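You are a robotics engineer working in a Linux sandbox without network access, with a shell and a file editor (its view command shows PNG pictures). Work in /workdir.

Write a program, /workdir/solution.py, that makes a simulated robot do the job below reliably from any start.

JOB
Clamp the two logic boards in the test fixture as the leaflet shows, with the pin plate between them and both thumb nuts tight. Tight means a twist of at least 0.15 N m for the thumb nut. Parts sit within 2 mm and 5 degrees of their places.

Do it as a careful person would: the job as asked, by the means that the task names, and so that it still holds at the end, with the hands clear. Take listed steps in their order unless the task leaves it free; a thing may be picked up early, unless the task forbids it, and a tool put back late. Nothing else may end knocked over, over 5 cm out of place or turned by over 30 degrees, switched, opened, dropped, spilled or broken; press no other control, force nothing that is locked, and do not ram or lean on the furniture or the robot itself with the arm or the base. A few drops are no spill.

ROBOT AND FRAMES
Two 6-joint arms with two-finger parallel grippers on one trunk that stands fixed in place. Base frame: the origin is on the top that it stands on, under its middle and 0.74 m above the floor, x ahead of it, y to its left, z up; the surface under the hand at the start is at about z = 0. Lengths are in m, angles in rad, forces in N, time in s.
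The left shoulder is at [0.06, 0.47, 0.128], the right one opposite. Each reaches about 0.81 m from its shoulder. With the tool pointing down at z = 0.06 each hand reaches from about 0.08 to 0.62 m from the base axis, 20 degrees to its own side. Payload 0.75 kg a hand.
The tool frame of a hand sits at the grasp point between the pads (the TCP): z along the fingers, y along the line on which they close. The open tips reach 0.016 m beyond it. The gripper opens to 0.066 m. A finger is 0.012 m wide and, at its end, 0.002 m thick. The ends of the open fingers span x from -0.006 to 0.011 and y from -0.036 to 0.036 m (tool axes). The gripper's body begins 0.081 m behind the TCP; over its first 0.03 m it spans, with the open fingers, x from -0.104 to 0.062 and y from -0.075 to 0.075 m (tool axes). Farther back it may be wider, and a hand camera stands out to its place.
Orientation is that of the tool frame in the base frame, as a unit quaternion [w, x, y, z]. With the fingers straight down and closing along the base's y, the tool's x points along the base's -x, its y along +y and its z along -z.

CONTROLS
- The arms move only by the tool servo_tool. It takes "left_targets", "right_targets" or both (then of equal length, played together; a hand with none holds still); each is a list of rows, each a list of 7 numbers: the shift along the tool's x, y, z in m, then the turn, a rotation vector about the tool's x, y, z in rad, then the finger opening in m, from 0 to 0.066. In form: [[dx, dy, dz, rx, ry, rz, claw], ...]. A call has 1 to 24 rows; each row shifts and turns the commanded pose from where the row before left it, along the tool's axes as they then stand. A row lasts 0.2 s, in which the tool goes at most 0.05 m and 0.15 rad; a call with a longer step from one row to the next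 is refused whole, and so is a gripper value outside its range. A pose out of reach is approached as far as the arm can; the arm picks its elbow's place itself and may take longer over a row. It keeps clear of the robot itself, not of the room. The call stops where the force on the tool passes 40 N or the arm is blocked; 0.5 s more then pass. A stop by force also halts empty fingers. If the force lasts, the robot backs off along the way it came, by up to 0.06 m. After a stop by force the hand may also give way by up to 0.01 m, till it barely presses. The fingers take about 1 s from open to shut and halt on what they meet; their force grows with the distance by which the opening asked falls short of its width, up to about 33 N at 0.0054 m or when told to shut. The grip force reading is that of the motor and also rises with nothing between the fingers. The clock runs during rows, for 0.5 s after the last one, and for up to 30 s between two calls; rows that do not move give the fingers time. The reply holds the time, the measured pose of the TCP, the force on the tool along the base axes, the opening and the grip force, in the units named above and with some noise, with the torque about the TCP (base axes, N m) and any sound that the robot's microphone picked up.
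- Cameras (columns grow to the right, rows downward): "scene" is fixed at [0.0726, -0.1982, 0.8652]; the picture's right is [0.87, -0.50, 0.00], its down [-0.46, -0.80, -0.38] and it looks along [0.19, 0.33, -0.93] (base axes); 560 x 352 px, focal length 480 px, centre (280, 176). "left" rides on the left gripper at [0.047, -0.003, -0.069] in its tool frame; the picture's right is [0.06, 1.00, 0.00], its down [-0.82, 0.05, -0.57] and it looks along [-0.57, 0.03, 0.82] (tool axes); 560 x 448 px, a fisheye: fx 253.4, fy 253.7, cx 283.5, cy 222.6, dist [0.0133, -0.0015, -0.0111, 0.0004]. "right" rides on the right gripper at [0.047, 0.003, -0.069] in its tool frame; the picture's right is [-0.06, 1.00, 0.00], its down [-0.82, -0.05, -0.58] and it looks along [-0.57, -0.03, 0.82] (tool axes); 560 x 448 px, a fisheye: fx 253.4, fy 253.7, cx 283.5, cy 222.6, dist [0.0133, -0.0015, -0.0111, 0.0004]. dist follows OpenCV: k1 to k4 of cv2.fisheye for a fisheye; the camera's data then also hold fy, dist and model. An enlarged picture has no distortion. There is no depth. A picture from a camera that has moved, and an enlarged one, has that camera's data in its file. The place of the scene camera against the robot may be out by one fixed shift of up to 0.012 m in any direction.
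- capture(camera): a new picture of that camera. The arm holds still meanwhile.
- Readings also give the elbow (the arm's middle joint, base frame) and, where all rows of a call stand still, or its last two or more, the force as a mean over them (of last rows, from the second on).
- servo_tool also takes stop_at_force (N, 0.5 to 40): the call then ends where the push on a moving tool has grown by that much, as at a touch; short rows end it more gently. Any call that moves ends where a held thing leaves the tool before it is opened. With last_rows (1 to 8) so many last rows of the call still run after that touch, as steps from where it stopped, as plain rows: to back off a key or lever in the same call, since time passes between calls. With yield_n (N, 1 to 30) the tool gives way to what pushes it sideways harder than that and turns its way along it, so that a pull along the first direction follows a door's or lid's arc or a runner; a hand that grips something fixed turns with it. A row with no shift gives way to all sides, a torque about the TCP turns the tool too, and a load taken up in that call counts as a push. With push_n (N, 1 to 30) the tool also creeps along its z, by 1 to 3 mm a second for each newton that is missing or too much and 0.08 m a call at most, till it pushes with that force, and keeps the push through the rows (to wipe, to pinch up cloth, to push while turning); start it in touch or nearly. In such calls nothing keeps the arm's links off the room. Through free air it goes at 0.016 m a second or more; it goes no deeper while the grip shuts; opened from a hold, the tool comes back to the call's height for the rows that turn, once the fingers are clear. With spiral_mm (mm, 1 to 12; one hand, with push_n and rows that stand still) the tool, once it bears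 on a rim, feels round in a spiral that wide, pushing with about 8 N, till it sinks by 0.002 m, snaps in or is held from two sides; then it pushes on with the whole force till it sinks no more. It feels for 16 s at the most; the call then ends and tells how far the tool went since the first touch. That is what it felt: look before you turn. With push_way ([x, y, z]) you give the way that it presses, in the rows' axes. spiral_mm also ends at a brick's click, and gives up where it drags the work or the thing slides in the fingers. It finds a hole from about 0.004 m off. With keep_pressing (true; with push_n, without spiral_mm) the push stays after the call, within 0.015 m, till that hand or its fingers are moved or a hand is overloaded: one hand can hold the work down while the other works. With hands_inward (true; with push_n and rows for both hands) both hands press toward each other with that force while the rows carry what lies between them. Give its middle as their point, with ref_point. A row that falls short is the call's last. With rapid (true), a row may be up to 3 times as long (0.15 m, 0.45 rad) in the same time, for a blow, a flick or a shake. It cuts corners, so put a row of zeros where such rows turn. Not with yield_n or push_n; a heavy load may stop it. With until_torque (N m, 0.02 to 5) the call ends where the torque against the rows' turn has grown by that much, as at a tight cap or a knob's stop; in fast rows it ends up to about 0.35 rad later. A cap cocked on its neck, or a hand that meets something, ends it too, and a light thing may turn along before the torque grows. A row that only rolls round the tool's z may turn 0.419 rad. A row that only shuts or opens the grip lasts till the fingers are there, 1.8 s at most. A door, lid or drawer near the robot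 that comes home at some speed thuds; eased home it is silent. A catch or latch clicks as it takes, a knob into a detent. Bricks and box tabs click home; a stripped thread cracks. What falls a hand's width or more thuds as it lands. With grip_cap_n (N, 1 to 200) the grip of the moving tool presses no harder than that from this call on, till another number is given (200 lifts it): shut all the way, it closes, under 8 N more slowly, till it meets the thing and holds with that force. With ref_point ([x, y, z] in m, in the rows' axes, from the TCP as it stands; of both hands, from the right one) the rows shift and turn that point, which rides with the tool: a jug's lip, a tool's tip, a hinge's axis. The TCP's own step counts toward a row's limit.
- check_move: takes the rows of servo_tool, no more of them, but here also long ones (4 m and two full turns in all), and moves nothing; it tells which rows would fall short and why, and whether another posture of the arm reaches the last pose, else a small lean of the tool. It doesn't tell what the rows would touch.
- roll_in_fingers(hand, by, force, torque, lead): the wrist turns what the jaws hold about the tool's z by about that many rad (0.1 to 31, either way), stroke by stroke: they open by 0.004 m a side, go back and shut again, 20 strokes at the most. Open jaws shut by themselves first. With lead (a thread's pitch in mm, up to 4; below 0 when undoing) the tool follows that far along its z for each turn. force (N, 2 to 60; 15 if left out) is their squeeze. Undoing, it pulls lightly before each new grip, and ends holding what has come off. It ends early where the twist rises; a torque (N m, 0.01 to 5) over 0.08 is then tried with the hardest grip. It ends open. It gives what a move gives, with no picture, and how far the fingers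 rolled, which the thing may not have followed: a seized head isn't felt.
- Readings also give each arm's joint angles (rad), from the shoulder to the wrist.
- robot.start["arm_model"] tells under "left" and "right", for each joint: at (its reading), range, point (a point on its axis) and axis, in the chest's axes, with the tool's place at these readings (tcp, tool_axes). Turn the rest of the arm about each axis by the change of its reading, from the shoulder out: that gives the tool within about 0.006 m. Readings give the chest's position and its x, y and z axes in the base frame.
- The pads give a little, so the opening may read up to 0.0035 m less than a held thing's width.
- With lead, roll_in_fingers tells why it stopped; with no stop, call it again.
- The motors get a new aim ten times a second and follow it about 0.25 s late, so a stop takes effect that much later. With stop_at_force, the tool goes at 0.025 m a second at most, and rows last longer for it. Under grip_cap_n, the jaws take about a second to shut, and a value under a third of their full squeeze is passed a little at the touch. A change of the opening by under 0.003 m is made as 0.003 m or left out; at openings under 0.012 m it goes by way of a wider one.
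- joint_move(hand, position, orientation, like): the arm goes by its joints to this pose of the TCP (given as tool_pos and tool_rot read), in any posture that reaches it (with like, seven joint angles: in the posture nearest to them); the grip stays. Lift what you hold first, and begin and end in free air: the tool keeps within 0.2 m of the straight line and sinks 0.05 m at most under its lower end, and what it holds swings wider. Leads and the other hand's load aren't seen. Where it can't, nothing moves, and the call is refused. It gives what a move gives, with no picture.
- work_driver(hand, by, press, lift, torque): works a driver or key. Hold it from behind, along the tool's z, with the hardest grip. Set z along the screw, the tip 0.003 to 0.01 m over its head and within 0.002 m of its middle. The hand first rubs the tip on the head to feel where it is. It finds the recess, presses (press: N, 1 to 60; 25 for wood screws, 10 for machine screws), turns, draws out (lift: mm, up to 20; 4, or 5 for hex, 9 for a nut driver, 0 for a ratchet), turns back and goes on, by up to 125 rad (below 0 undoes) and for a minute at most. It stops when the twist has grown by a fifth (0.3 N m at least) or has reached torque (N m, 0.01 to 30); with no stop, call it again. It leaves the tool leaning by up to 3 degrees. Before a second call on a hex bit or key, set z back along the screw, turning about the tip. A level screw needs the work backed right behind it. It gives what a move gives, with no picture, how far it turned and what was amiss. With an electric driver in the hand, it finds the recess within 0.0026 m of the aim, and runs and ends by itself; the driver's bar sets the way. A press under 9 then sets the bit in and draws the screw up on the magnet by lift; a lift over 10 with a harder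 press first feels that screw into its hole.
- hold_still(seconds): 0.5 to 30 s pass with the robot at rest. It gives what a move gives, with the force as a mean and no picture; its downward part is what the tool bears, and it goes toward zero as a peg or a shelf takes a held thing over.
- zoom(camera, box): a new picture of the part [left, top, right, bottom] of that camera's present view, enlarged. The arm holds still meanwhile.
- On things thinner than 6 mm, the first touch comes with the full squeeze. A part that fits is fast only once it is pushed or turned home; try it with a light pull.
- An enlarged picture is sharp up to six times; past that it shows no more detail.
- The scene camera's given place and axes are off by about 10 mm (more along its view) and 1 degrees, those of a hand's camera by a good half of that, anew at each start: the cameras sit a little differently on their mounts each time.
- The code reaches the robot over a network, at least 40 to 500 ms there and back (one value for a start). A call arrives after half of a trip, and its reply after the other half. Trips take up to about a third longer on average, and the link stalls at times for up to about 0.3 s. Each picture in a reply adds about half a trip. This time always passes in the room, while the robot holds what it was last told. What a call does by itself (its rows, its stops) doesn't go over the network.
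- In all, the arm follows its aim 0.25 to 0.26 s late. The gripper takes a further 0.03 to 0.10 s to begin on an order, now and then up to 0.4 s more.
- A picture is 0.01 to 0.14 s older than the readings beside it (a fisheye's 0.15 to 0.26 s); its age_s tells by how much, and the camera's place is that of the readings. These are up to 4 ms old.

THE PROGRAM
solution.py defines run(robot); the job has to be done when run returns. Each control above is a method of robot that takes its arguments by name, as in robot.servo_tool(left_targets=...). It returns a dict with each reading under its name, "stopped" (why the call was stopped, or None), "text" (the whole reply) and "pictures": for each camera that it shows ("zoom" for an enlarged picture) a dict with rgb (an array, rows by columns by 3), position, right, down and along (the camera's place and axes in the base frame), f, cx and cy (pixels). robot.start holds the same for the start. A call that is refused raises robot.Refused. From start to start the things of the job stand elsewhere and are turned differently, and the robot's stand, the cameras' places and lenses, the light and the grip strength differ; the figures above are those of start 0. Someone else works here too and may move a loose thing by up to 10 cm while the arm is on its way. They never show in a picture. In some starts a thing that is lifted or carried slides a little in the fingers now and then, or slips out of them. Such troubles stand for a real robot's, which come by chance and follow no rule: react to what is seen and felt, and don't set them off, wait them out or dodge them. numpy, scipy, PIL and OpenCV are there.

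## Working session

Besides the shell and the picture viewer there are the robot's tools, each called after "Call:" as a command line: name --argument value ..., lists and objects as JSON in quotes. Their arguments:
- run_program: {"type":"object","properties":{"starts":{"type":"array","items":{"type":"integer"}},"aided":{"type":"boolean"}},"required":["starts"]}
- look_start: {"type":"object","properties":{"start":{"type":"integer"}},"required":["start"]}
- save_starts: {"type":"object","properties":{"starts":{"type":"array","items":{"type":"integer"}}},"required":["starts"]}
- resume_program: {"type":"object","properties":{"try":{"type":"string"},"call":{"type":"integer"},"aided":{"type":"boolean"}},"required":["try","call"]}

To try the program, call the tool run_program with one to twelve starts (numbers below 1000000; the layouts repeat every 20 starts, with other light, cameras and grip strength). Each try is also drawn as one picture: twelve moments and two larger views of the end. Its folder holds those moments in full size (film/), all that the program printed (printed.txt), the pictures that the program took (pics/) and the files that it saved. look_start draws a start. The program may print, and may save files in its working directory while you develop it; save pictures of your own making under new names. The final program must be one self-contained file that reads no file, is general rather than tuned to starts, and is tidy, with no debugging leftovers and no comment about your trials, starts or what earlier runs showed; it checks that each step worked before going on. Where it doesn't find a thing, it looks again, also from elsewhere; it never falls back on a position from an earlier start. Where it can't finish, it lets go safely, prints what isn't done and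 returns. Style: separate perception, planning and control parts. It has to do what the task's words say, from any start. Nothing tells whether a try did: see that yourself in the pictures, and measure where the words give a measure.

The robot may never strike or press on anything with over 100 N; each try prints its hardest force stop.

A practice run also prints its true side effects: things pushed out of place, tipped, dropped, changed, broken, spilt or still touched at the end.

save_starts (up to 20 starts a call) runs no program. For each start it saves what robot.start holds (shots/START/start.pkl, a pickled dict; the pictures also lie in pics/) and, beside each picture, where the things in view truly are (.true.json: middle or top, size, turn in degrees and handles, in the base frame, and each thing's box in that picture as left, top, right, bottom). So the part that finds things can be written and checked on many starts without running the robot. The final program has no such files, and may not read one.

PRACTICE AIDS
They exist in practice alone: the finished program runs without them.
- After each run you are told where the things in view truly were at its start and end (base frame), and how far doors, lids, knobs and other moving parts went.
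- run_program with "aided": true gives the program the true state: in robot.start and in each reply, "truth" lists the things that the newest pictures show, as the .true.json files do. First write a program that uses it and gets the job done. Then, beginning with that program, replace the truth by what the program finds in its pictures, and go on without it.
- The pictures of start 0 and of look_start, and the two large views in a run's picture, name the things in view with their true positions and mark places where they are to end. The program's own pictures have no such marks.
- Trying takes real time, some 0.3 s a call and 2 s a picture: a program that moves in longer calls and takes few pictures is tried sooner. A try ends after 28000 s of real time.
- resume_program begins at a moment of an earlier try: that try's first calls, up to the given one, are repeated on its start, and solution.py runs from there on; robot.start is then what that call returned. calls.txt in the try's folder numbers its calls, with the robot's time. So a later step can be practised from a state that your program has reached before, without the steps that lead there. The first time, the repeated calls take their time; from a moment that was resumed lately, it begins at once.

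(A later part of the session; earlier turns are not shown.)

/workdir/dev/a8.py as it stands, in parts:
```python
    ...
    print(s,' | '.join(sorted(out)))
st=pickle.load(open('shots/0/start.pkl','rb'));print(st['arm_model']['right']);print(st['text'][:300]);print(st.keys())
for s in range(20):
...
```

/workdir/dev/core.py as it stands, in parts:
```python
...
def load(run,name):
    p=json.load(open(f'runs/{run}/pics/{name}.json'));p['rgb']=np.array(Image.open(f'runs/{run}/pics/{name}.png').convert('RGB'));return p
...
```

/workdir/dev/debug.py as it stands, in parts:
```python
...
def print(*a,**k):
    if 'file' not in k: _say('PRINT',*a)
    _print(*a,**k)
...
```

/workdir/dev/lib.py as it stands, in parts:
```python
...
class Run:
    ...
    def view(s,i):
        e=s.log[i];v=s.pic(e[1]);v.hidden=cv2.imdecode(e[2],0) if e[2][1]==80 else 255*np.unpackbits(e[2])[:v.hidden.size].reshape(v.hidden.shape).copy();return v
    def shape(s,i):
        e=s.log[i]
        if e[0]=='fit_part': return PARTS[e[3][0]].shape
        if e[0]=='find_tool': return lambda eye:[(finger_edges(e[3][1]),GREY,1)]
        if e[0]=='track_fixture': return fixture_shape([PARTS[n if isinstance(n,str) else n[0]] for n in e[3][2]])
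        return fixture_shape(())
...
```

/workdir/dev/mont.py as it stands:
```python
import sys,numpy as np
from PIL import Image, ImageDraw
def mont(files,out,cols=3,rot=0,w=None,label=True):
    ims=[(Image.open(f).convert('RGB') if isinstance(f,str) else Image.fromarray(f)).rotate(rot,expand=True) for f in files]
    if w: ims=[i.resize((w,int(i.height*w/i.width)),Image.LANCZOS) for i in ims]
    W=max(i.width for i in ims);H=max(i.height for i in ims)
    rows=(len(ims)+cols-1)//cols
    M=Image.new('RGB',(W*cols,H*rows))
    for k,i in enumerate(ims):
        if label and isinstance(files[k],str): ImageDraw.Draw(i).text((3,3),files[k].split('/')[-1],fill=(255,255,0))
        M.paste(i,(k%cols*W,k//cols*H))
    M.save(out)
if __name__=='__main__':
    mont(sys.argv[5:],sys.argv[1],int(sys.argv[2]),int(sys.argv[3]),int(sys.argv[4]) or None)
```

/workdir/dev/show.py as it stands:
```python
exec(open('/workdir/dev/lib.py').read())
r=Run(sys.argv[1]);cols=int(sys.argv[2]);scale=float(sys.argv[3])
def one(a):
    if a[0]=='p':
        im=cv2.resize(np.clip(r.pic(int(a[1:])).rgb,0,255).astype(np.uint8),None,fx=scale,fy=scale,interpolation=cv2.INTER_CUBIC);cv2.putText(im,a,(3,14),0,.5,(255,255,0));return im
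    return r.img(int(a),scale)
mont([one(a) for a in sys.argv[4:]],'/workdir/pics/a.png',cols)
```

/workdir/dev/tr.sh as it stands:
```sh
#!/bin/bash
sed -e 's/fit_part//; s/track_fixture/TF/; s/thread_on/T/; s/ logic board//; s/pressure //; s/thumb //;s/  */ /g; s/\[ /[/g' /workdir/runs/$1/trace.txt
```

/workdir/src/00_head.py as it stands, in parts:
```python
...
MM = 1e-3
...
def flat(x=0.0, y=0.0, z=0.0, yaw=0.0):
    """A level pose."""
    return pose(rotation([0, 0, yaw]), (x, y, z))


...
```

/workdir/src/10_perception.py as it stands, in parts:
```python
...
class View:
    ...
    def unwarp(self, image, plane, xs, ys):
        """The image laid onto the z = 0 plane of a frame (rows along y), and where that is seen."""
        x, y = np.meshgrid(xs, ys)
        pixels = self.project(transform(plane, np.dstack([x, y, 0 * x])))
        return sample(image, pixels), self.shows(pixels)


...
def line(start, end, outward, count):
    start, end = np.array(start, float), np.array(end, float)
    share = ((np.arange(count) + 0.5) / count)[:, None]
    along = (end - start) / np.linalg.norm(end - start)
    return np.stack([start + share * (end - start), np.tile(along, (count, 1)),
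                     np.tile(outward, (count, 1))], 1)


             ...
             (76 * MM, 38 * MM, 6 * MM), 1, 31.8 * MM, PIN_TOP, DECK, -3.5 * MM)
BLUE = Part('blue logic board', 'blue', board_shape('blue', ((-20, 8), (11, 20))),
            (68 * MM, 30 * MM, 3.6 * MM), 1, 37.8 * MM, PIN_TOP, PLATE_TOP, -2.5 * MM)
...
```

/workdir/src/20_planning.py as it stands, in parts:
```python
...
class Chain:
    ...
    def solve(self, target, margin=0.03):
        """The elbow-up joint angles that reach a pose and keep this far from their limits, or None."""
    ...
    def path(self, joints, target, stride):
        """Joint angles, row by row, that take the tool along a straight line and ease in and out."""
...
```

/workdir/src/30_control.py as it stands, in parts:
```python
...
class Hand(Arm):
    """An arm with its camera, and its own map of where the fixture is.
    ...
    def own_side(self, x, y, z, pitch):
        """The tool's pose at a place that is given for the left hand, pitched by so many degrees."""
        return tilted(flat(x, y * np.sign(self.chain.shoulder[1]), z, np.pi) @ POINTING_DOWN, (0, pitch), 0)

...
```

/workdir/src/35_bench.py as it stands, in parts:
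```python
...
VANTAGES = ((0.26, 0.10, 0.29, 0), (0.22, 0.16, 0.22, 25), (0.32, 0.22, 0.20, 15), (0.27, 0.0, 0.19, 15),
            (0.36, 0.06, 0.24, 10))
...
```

View /workdir/runs/025_start18/film.png

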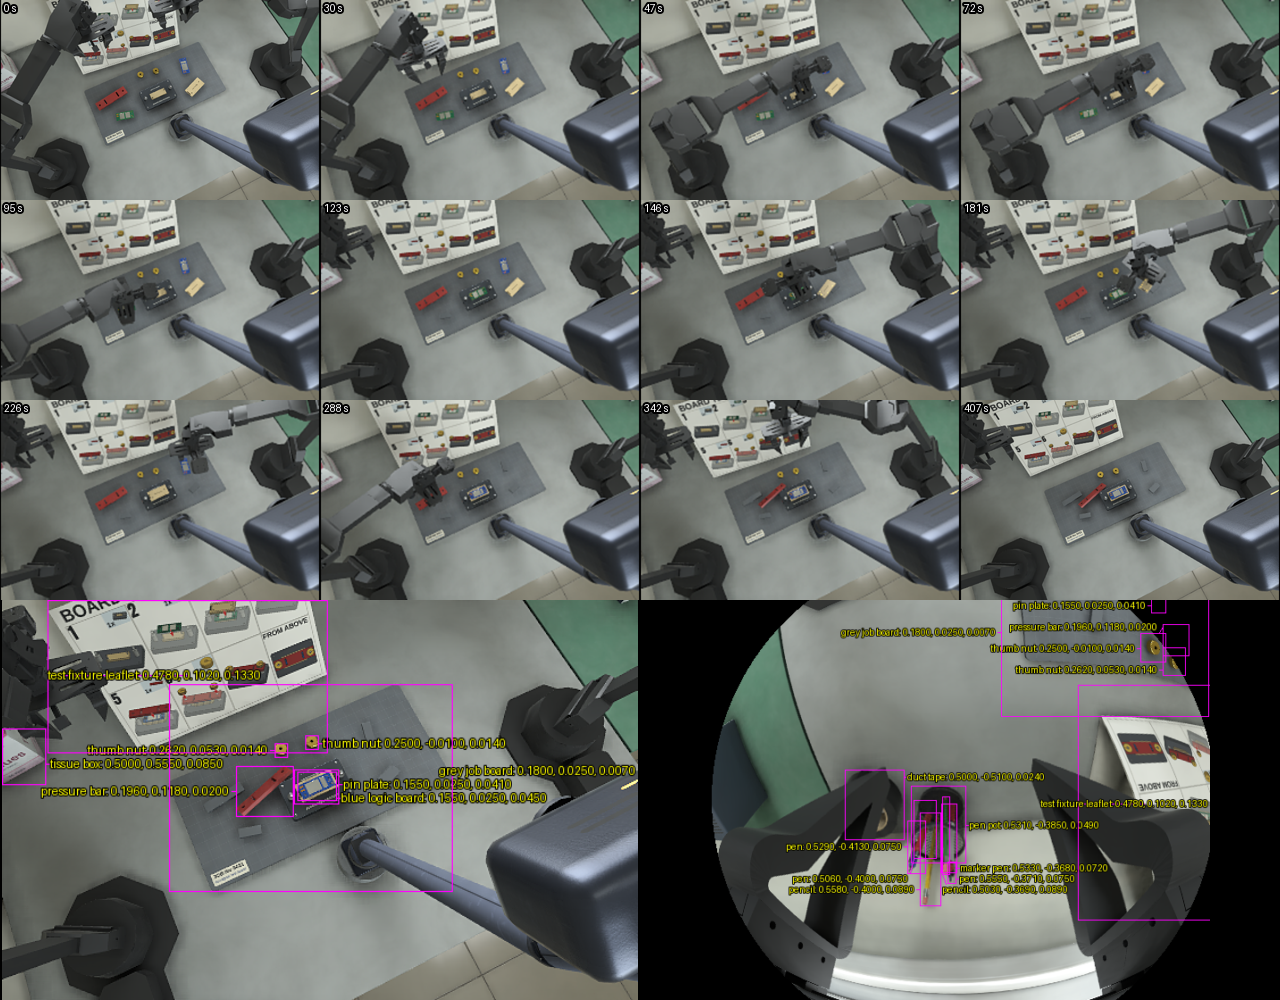

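```bash
cd /workdir && dev/tr.sh 025_start18 | sed -n '/INJECT bar/,$p' | head -42 | cut -c1-190; echo; dev/tr.sh 025_start13 | sed -n '/INJECT green/,$p' | head -24 | cut -c1-190;echo;  dev/tr.sh 025_start13 | sed -n '/INJECT pin/,$p' | head -34 | cut -c1-190
```

```text
INJECT bar mid
[202] l rise step [0. 0. 58.8] miss [-0.1 -0.1 0.3] F [1. -0.2 -2.3] p -4.4 w 31.2
[204] l opening (0.04,) -> 40.3 g 0.1 F [0. 1. -1.8]
[205] hold_still {'seconds': 1} -> [] [[0.1564, 0.0225, 0.1108], [-0.2, 1.2, -0.8], [-0.01, -0.02, 0.01], 0.0403, [1.339, 0.365, 0.0, 1.464, 0.047, 1.29, -0.255]] 304.6
[206] l opening (0,) -> 0.0 g 19.6 F [-1.2 1.3 -0.9]
PRINT bar: INJECTED drop mid
[208] l approach/search/vantages/travel step [102.7 80.4 175.3] miss [0.7 0.9 0.9] F [-1.4 2.9 -2.5] p -4.6 w 66.0
 #88 pic87@210 approach/search/identify/find_part: bar [1.2 -2.5 4.5 -46.3 -0.8 -0.2] n=204 share=1.00
 #89 pic88@211 approach/search/identify/find_part: bar [-2.2 -9.3 -16.7 30.5 -9.7 8.2] n=68 share=0.62
[212] l approach/use/travel step [79.3 229.1 -40.9] miss [0.1 -0.9 -0.4] F [3. -2.1 1. ] p 0.0 w 66.0
[213] r approach/travel step [38.9 184.6 -148.9] miss [1.2 0.1 0.9] F [-2.2 -3.9 -0.2] p 0.0 w 65.8
[216] r approach/search/vantages/travel step [-117.8 45.1 189. ] miss [-0.3 1.2 -0.2] F [-2.1 -3.7 -1.5] p -1.3 w 65.8
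 #90 pic91@218 approach/search/identify/find_part: bar [4.6 -3.3 5.5 -46.2 0.2 0.2] n=204 share=1.00
 #91 pic92@219 approach/search/identify/find_part: bar [10. -31.7 -63.8 28.7 2.6 -1.9] n=126 share=0.62
[220] r approach/search/vantages/travel step [-39.7 -61.2 -69.8] miss [0.9 0.5 -1.6] F [2.2 3.2 1.1] p 0.0 w 65.8
 #92 pic94@222 approach/search/identify/find_part: bar [7.5 -3.7 6.9 -46.3 0.9 0.8] n=204 share=1.00
[223] r approach/search/vantages/travel step [99.1 -60.5 -18.4] miss [-0.2 -0.8 -0.6] F [-2.2 -2. -1. ] p 0.0 w 65.8
[226] r approach/search/vantages/travel step [-49.8 220.8 -9.4] miss [-0.2 1.1 0.3] F [-2.4 -5.3 -2.3] p 0.0 w 65.8
 #93 pic98@228 approach/search/identify/find_part: bar [5.5 -2.3 5.8 -46.3 1.1 0.2] n=204 share=1.00
 #94 pic99@229 approach/search/identify/find_part: bar [-11.8 -39.1 -62.8 13.3 0.1 -0.5] n=150 share=0.74
 #95 pic100@230 approach/search/identify/find_part: bar [23.1 -31.2 -50.9 27.1 -8.9 8.5] n=126 share=0.62
[230] r approach/search/vantages/travel step [90.2 -61.1 49.7] miss [-90.2 61.1 -49.7] F [-2.4 -5.3 -2.3] p 0.0 w 65.8
PRINT bar: a pose is out of reach
[231] r approach/search/vantages/travel step [-9.8 -101.1 99.7] miss [0. -0.1 0. ] F [2.3 4.2 1. ] p 3.3 w 65.8
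 #96 pic102@233 approach/search/identify/find_part: bar [5.7 -3.4 7. -46.2 0.4 0.2] n=204 share=1.00
 #97 pic103@234 approach/search/identify/find_part: bar [10.6 -33.6 -68.1 28.2 2. -2. ] n=128 share=0.63
[235] r approach/search/vantages/travel step [-40. -59.9 -70. ] miss [2.7 0. 0.5] F [2.2 3.6 1.1] p 0.0 w 65.8
 #98 pic105@237 approach/search/identify/find_part: bar [7.4 -3.7 6.9 -46.2 0.8 0.9] n=204 share=1.00
[238] r approach/search/vantages/travel step [97.3 -60. -20.5] miss [0.8 0. 0.8] F [-2.7 -1.8 -0.3] p 0.0 w 65.8
[240] r approach/search/vantages/travel step [-50.8 220. -10.8] miss [-1.6 0.6 -0.5] F [-1.8 -4.7 -1.6] p 0.0 w 65.8
 #99 pic108@242 approach/search/identify/find_part: bar [5.6 -2.3 5.8 -46.3 1. 0.4] n=204 share=1.00
 #100 pic109@243 approach/search/identify/find_part: bar [-12. -39.4 -62.7 13. -0.1 -0.5] n=148 share=0.73
 #101 pic110@244 approach/search/identify/find_part: bar [9.8 -5.2 -9. 34. -6.8 8.2] n=104 share=0.54
[244] r approach/search/vantages/travel step [91.6 -60.6 50.5] miss [-91.6 60.6 -50.5] F [-1.8 -4.7 -1.6] p 0.0 w 65.8
PRINT bar: a pose is out of reach
[245] r approach/search/vantages/travel step [-8.4 -100.6 100.5] miss [-1.2 -1.8 0.5] F [1.2 2.9 1.9] p 3.5 w 65.8
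 #102 pic112@247 approach/search/identify/find_part: bar [5.5 -3. 6.1 -46.1 0.2 -0. ] n=204 share=1.00
 #103 pic113@248 approach/search/identify/find_part: bar [8. -11.3 -23.4 34.4 -3.5 4. ] n=119 share=0.70
[250] r approach/travel step [138.3 63.7 -190.4] miss [-1.5 4.5 4.6] F [-4.2 -3.6 2. ] p 0.0 w 65.5
 #104 pic114@251 approach/identify/find_part: bar [18.3 -14. -45.8 -1.6 2.2 -0.6] n=140 share=0.69
[253] r approach/search/vantages/travel step [-135.6 -66.4 185.3] miss [0.6 -0.6 1. ] F [0.5 -0.1 -2. ] p -4.0 w 65.8
 #105 pic116@255 approach/search/identify/find_part: bar [4.6 -3.2 5.2 -46.1 0.3 -0.1] n=203 share=1.00

INJECT green mid
[33] l rise step [0. 0. 61.9] miss [0.2 -0.3 -0.6] F [0.3 0.2 -1.4] p -2.0 w 28.8
[35] l opening (0.038,) -> 37.8 g 0.0 F [-0.4 0.8 -1. ]
[36] hold_still {'seconds': 1} -> [] [[0.2099, 0.0212, 0.1111], [0.1, 0.3, -0.4], [0.01, -0.05, -0.04], 0.0378, [1.267, 0.426, 0.0, 1.367, -0.044, 1.339, -0.323]] 46.8
[37] l opening (0,) -> 0.0 g 25.6 F [-0.9 2.1 -1.3]
PRINT green: INJECTED drop mid
[39] l approach/search/vantages/travel step [48.8 82.4 170.3] miss [0.2 0.2 0.3] F [-1.2 1.6 -2.2] p -2.8 w 66.0
 #21 pic21@41 approach/search/identify/find_part: green [0.3 -0.2 9.5 -15.4 20.3 5.4] n=155 share=0.78
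 #22 pic21@41 approach/search/identify/find_part: green [0.2 0.1 0.3 0.2 -0.1 0. ] n=172 share=0.87
[43] l approach/travel step [-68.5 -2.4 -188.9] miss [-0.6 -0.6 -1.2] F [0.2 0. 1.5] p 0.0 w 66.0
 #23 pic22@44 approach/identify/find_part: green [-1.7 -4.6 0.6 15.3 -21.3 3.4] n=172 share=0.87
 #24 pic22@44 approach/identify/find_part: green [-0. -0. 0. -0.1 0. -0. ] n=159 share=0.81
[45] l take/reach/settle step [2.8 11.2 -51.9] miss [-1. 1.2 0.9] F [1. -2.6 -1.2] p 0.0 w 42.0
 #25 pic23@46 take/follow: green [3. -5.9 -2.8 -0.6 -0.6 -0.5] n=177 share=0.90
 -- green in fixture [-72.4 -21.4 13.7] tilt [-25.5 1.2] | in hand [1. -4.7 30.8]
[47] l take/reach/settle step [-5.5 -5.6 -12.4] miss [1.1 -0.1 0.6] F [1.2 2.4 1.3] p 0.0 w 42.0
[48] l run/take step [-1.3 -2.5 -6. ] miss [6.3 -2. 4.6] F [-1.4 12. 10. ] p 8.7 w 41.1
[49] l opening (0,) -> 29.1 g 32.7 F [-2.7 8.6 5.1]
[50] l take/lift step [0. 0. 15.] miss [-0.4 -0.3 0.4] F [-0.8 0.9 -1.9] p -3.2 w 29.1
 #26 pic24@51 take/follow: green [-0.7 1.8 0.6 -1. -1. -2.6] n=83 share=0.49
PRINT green: lost sight of the green logic board
[52] l let_go/travel/rise step [0. 0. 50.3] miss [0.1 0.2 0.3] F [0.3 -0.5 -1.8] p -3.1 w 29.1
[53] l run/let_go/travel step [0.3 0.1 -0.3] miss [-0.1 -0.4 0.5] F [0.5 -0.4 0.4] p -0.9 w 29.1
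[54] l run/let_go/travel step [0.1 0.4 -54.2] miss [-0.7 0. 0.2] F [0.1 -0.8 1.1] p 0.0 w 29.1

INJECT pin plate mid
[112] r rise step [0. 0. 62.9] miss [-0.4 -0.5 -1.5] F [0. 0.4 -1.6] p -2.3 w 36.9
[114] r opening (0.046,) -> 45.9 g 0.1 F [-0.3 0.3 0.1]
[115] hold_still {'seconds': 1} -> [] [[0.3381, 0.3304, 0.2537], [1.1, -0.7, 0.7], [0.05, -0.04, 0.01], 0.066, [0.48, -0.173, 0.0, 1.677, -0.023, 1.614, 0.48]] 140.6
[116] r opening (0,) -> 0.0 g 24.1 F [-0.5 1. -0.9]
PRINT pin plate: INJECTED drop mid
[118] r approach/search/vantages/travel step [57.1 -131.4 174.9] miss [-0.5 -0.2 -0.6] F [0.7 -0.6 -1.5] p -2.2 w 65.7
 #51 pic48@120 approach/search/identify/find_part: pin plate [0.3 -1. 0.5 -21.9 0.7 -0. ] n=188 share=1.00
 #52 pic48@120 approach/search/identify/find_part: pin plate [-0. -0. -0.2 0.1 0. -0. ] n=114 share=0.61
[122] r approach/travel step [-84.9 0.6 -185.5] miss [-0.1 0.6 0.7] F [-0.8 0. 0.3] p 0.0 w 65.7
 #53 pic49@123 approach/identify/find_part: pin plate [2. -0.7 0.7 -22.1 -0.2 0. ] n=188 share=1.00
 #54 pic49@123 approach/identify/find_part: pin plate [-0. 0. 0. 0.1 0.1 -0. ] n=114 share=0.61
[124] r take/reach/settle step [9.3 4.6 -61.5] miss [0.2 0.6 0.6] F [-1.2 -3.3 -1.1] p 0.0 w 49.5
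 #55 pic50@125 take/follow: pin plate [-3.4 1.3 2.9 0.3 2.1 0.1] n=186 share=0.99
 -- pin plate in fixture [119.3 -32. 9.4] tilt [-5.1 20.7] | in hand [1.1 -1. 26.9]
[126] r take/reach/settle step [-3.3 1.1 -9.4] miss [2.1 -0.4 1.3] F [1.4 -1.4 10.4] p 11.5 w 48.9
PRINT pin plate: something is in the way
[127] r run/let_go/rise step [0. 0. 68.3] miss [0.2 -0.3 -2.3] F [0.7 1.1 -2.2] p -1.1 w 49.5
[129] r approach/search/vantages/travel step [77. -6.6 188.4] miss [0. -0.4 -0.2] F [-1.4 -2.7 -1.7] p -0.6 w 65.7
 #56 pic52@131 approach/search/identify/find_part: pin plate [0.1 -0.8 0. -21.8 0.8 0. ] n=188 share=1.00
 #57 pic52@131 approach/search/identify/find_part: pin plate [-0. -0. -0.2 0.1 0.1 -0. ] n=114 share=0.61
[133] r approach/travel step [-86.2 2.4 -185.9] miss [0.2 -0.3 -0. ] F [0.3 0.9 2. ] p 0.0 w 65.7
 #58 pic53@134 approach/identify/find_part: pin plate [1.6 -0.8 -0.1 -22.8 -0.3 0. ] n=188 share=1.00
 #59 pic53@134 approach/identify/find_part: pin plate [-0. -0. -0. 0.1 0.1 -0. ] n=114 share=0.61
[135] r take/reach/settle step [7.3 4.7 -62.8] miss [-0.5 0.8 0.1] F [-1.8 -2.1 0.2] p 0.0 w 49.5
 #60 pic54@136 take/follow: pin plate [-3.5 1.3 3.2 0.3 2.1 -0. ] n=186 share=0.99
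 -- pin plate in fixture [120.2 -33.6 8.4] tilt [-5.4 21.3] | in hand [-0.3 -1.6 25.4]
[137] r take/reach/settle step [-2.5 1.1 -8.5] miss [1.5 0.2 2.7] F [1.7 0.8 4.9] p 2.4 w 49.2
[138] r take/reach/settle step [-1.5 -0.2 -2.7] miss [1.6 0.2 2.4] F [1.5 -0.5 11.4] p 8.9 w 48.9
PRINT pin plate: something is in the way
[139] r run/let_go/rise step [0. 0. 68.8] miss [-0.6 -0.6 -2.1] F [0. 1.4 -1.3] p -3.8 w 49.5
[141] r approach/search/vantages/travel step [80.7 -7.9 188.2] miss [0.9 0.2 0.5] F [-0.4 -0.1 -0.3] p -2.8 w 65.7
 #61 pic56@143 approach/search/identify/find_part: pin plate [0.2 -0.9 0.4 -21.8 0.9 -0.1] n=188 share=1.00
 #62 pic56@143 approach/search/identify/find_part: pin plate [-0. -0. -0.1 0.1 0.1 -0. ] n=114 share=0.61
```

```bash
cd /workdir && python3 dev/show.py 025_start18 4 .7 88 89 94 104 p89 p113 p114 p115 && cp pics/a.png pics/b.png && python3 dev/show.py 025_start13 4 .7 21 23 24 25 26 53 55 p24; python3 - <<'EOF'
import cv2,numpy as np
a,b=cv2.imread('pics/b.png'),cv2.imread('pics/a.png');cv2.imwrite('pics/a.png',np.vstack([a,b]))
EOF
python3 - <<'EOF'
exec(open('/workdir/dev/lib.py').read())
r=Run('025_start18')
for i,c in enumerate(r.calls[211:],211):
    if c[0]=='servo_tool' and 'right_targets' in c[1] and c[2]['right_tool_pos'][2]<.17: print(i,c[2]['clock'],c[2]['right_tool_pos'],c[2]['right_ft_force'])
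EOF
```

```text
213 322.3 [0.3778, -0.1451, 0.101] [-2.2, -3.9, -0.2]
249 372.4 [0.3941, -0.035, 0.1105] [-1.2, -1.6, 2.1]
250 373.6 [0.3956, -0.0336, 0.1047] [-4.2, -3.6, 2.0]
```

View /workdir/pics/a.png

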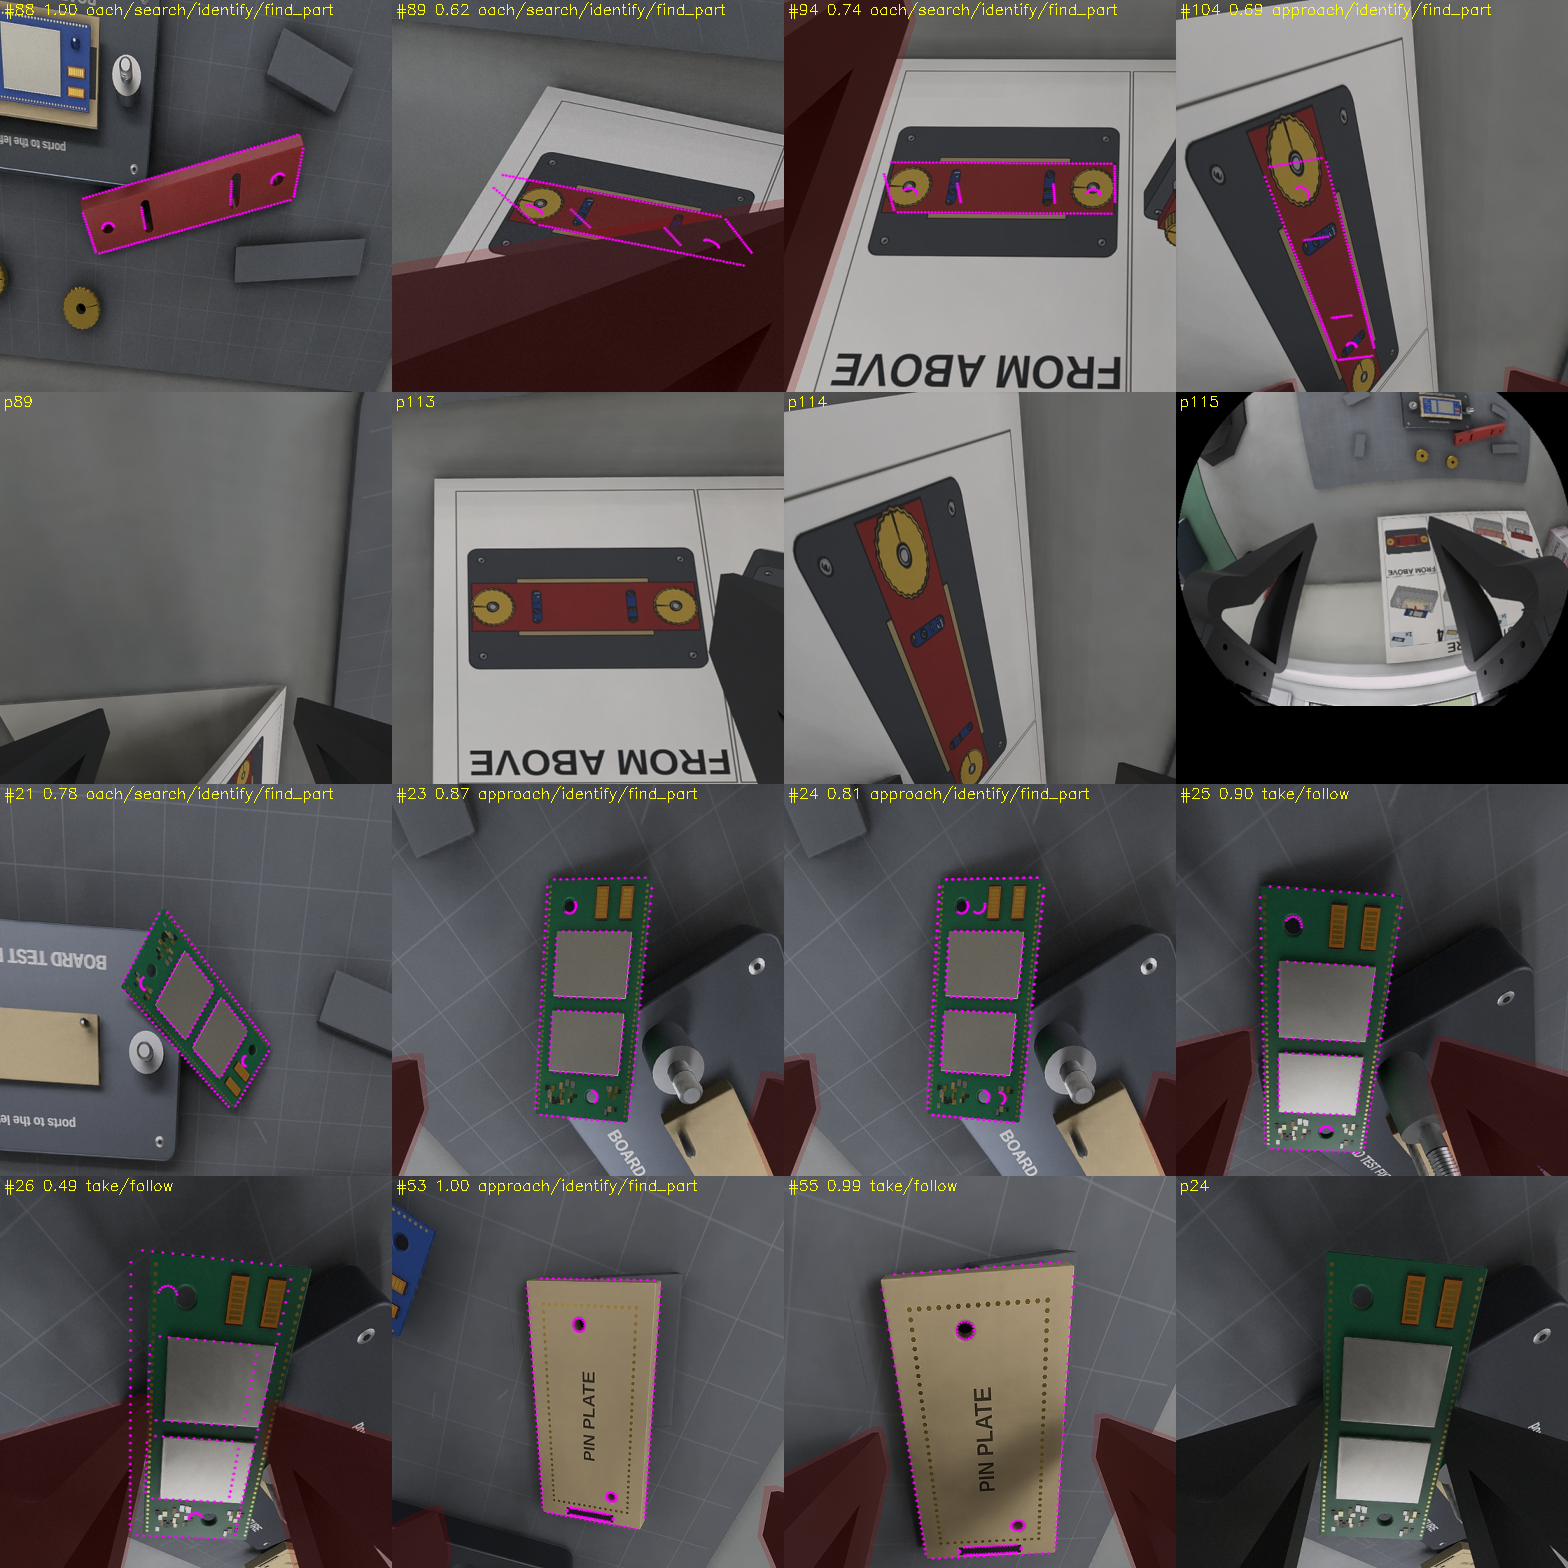

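```bash
cd /workdir && python3 - <<'EOF'
exec(open('/workdir/dev/lib.py').read())
ims=[]
for name in ('024_start12','024_start16'):
    r=Run(name)
    for pn in ('green logic board','blue logic board'):
        i=[i for i,e in enumerate(r.log) if e[0]=='fit_part' and e[3][0]==pn and 'take' in e[6]][0]
        v=r.view(i);T=r.log[i][5][0]
        im,_=v.unwarp(v.rgb,T@flat(z=3.2*MM),np.arange(-36,-10,.05)*MM,np.arange(-16,16,.05)*MM)
        im=np.clip(im*1.3,0,255).astype(np.uint8).copy()
        for x in range(-35,-10,5): cv2.line(im,((x+36)*20,0),((x+36)*20,640),(255,255,255),1);cv2.putText(im,str(x),((x+36)*20,12),0,.5,(255,255,0))
        for y in range(-15,16,5): cv2.line(im,(0,(y+16)*20),(520,(y+16)*20),(255,255,255),1);cv2.putText(im,str(y),(0,(y+16)*20),0,.5,(255,255,0))
        ims.append(im)
mont(ims,'pics/a.png',4)
# shares of identify fits, and reach of vantages
import collections
S=collections.defaultdict(list)
for d in sorted(glob.glob('runs/01[79]*')+glob.glob('runs/02[345]*')):
    r=Run(os.path.basename(d))
    L=[e for e in r.log if e[0]=='fit_part' and 'identify' in e[6]]
    by=collections.defaultdict(list)
    for e in L: by[e[1]].append(e)
    for k,es in by.items(): S[es[0][3][0]].append((round(max(e[5][2] for e in es),2),d[5:],k))
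for k,v in S.items(): print(k,len(v),[x for x in sorted(v) if x[0]<.84 and '025_start18' not in x[1]])
st=pickle.load(open('shots/0/start.pkl','rb'))
class R: start=st
for side in('left','right'):
    h=Hand(R,side);print(side,[h.chain.solve(h.own_side(*p)) for p in VANTAGES])
EOF
```

```text
green logic board 50 []
pin plate 61 [(0.38, '019_start8', 5), (0.55, '019_start8', 15)]
blue logic board 42 []
pressure bar 80 []
thumb nut 91 [(0.44, '024_start12', 10), (0.76, '024_start13', 85), (0.77, '024_start12', 102), (0.8, '024_start16', 78), (0.81, '024_start13', 108), (0.81, '024_start13', 129), (0.82, '019_start15', 59), (0.82, '024_start16', 10), (0.83, '019_start8', 63), (0.83, '023_start7', 56), (0.83, '024_start11', 76), (0.83, '024_start12', 83), (0.83, '024_start13', 84)]
left [array([1.08, 0.26, 1.02, 0.  , 1.86, 1.07]), array([0.9 , 0.12, 1.51, 0.35, 1.78, 0.93]), array([0.68, 0.14, 1.51, 0.16, 1.7 , 0.68]), array([1.06, 0.75, 0.57, 0.25, 1.94, 1.14]), None]
right [array([1.08, 0.25, 1.02, 0.  , 1.86, 1.08]), array([0.9 , 0.12, 1.51, 0.35, 1.78, 0.93]), array([0.68, 0.14, 1.51, 0.16, 1.7 , 0.68]), array([1.06, 0.75, 0.57, 0.25, 1.94, 1.14]), None]
```

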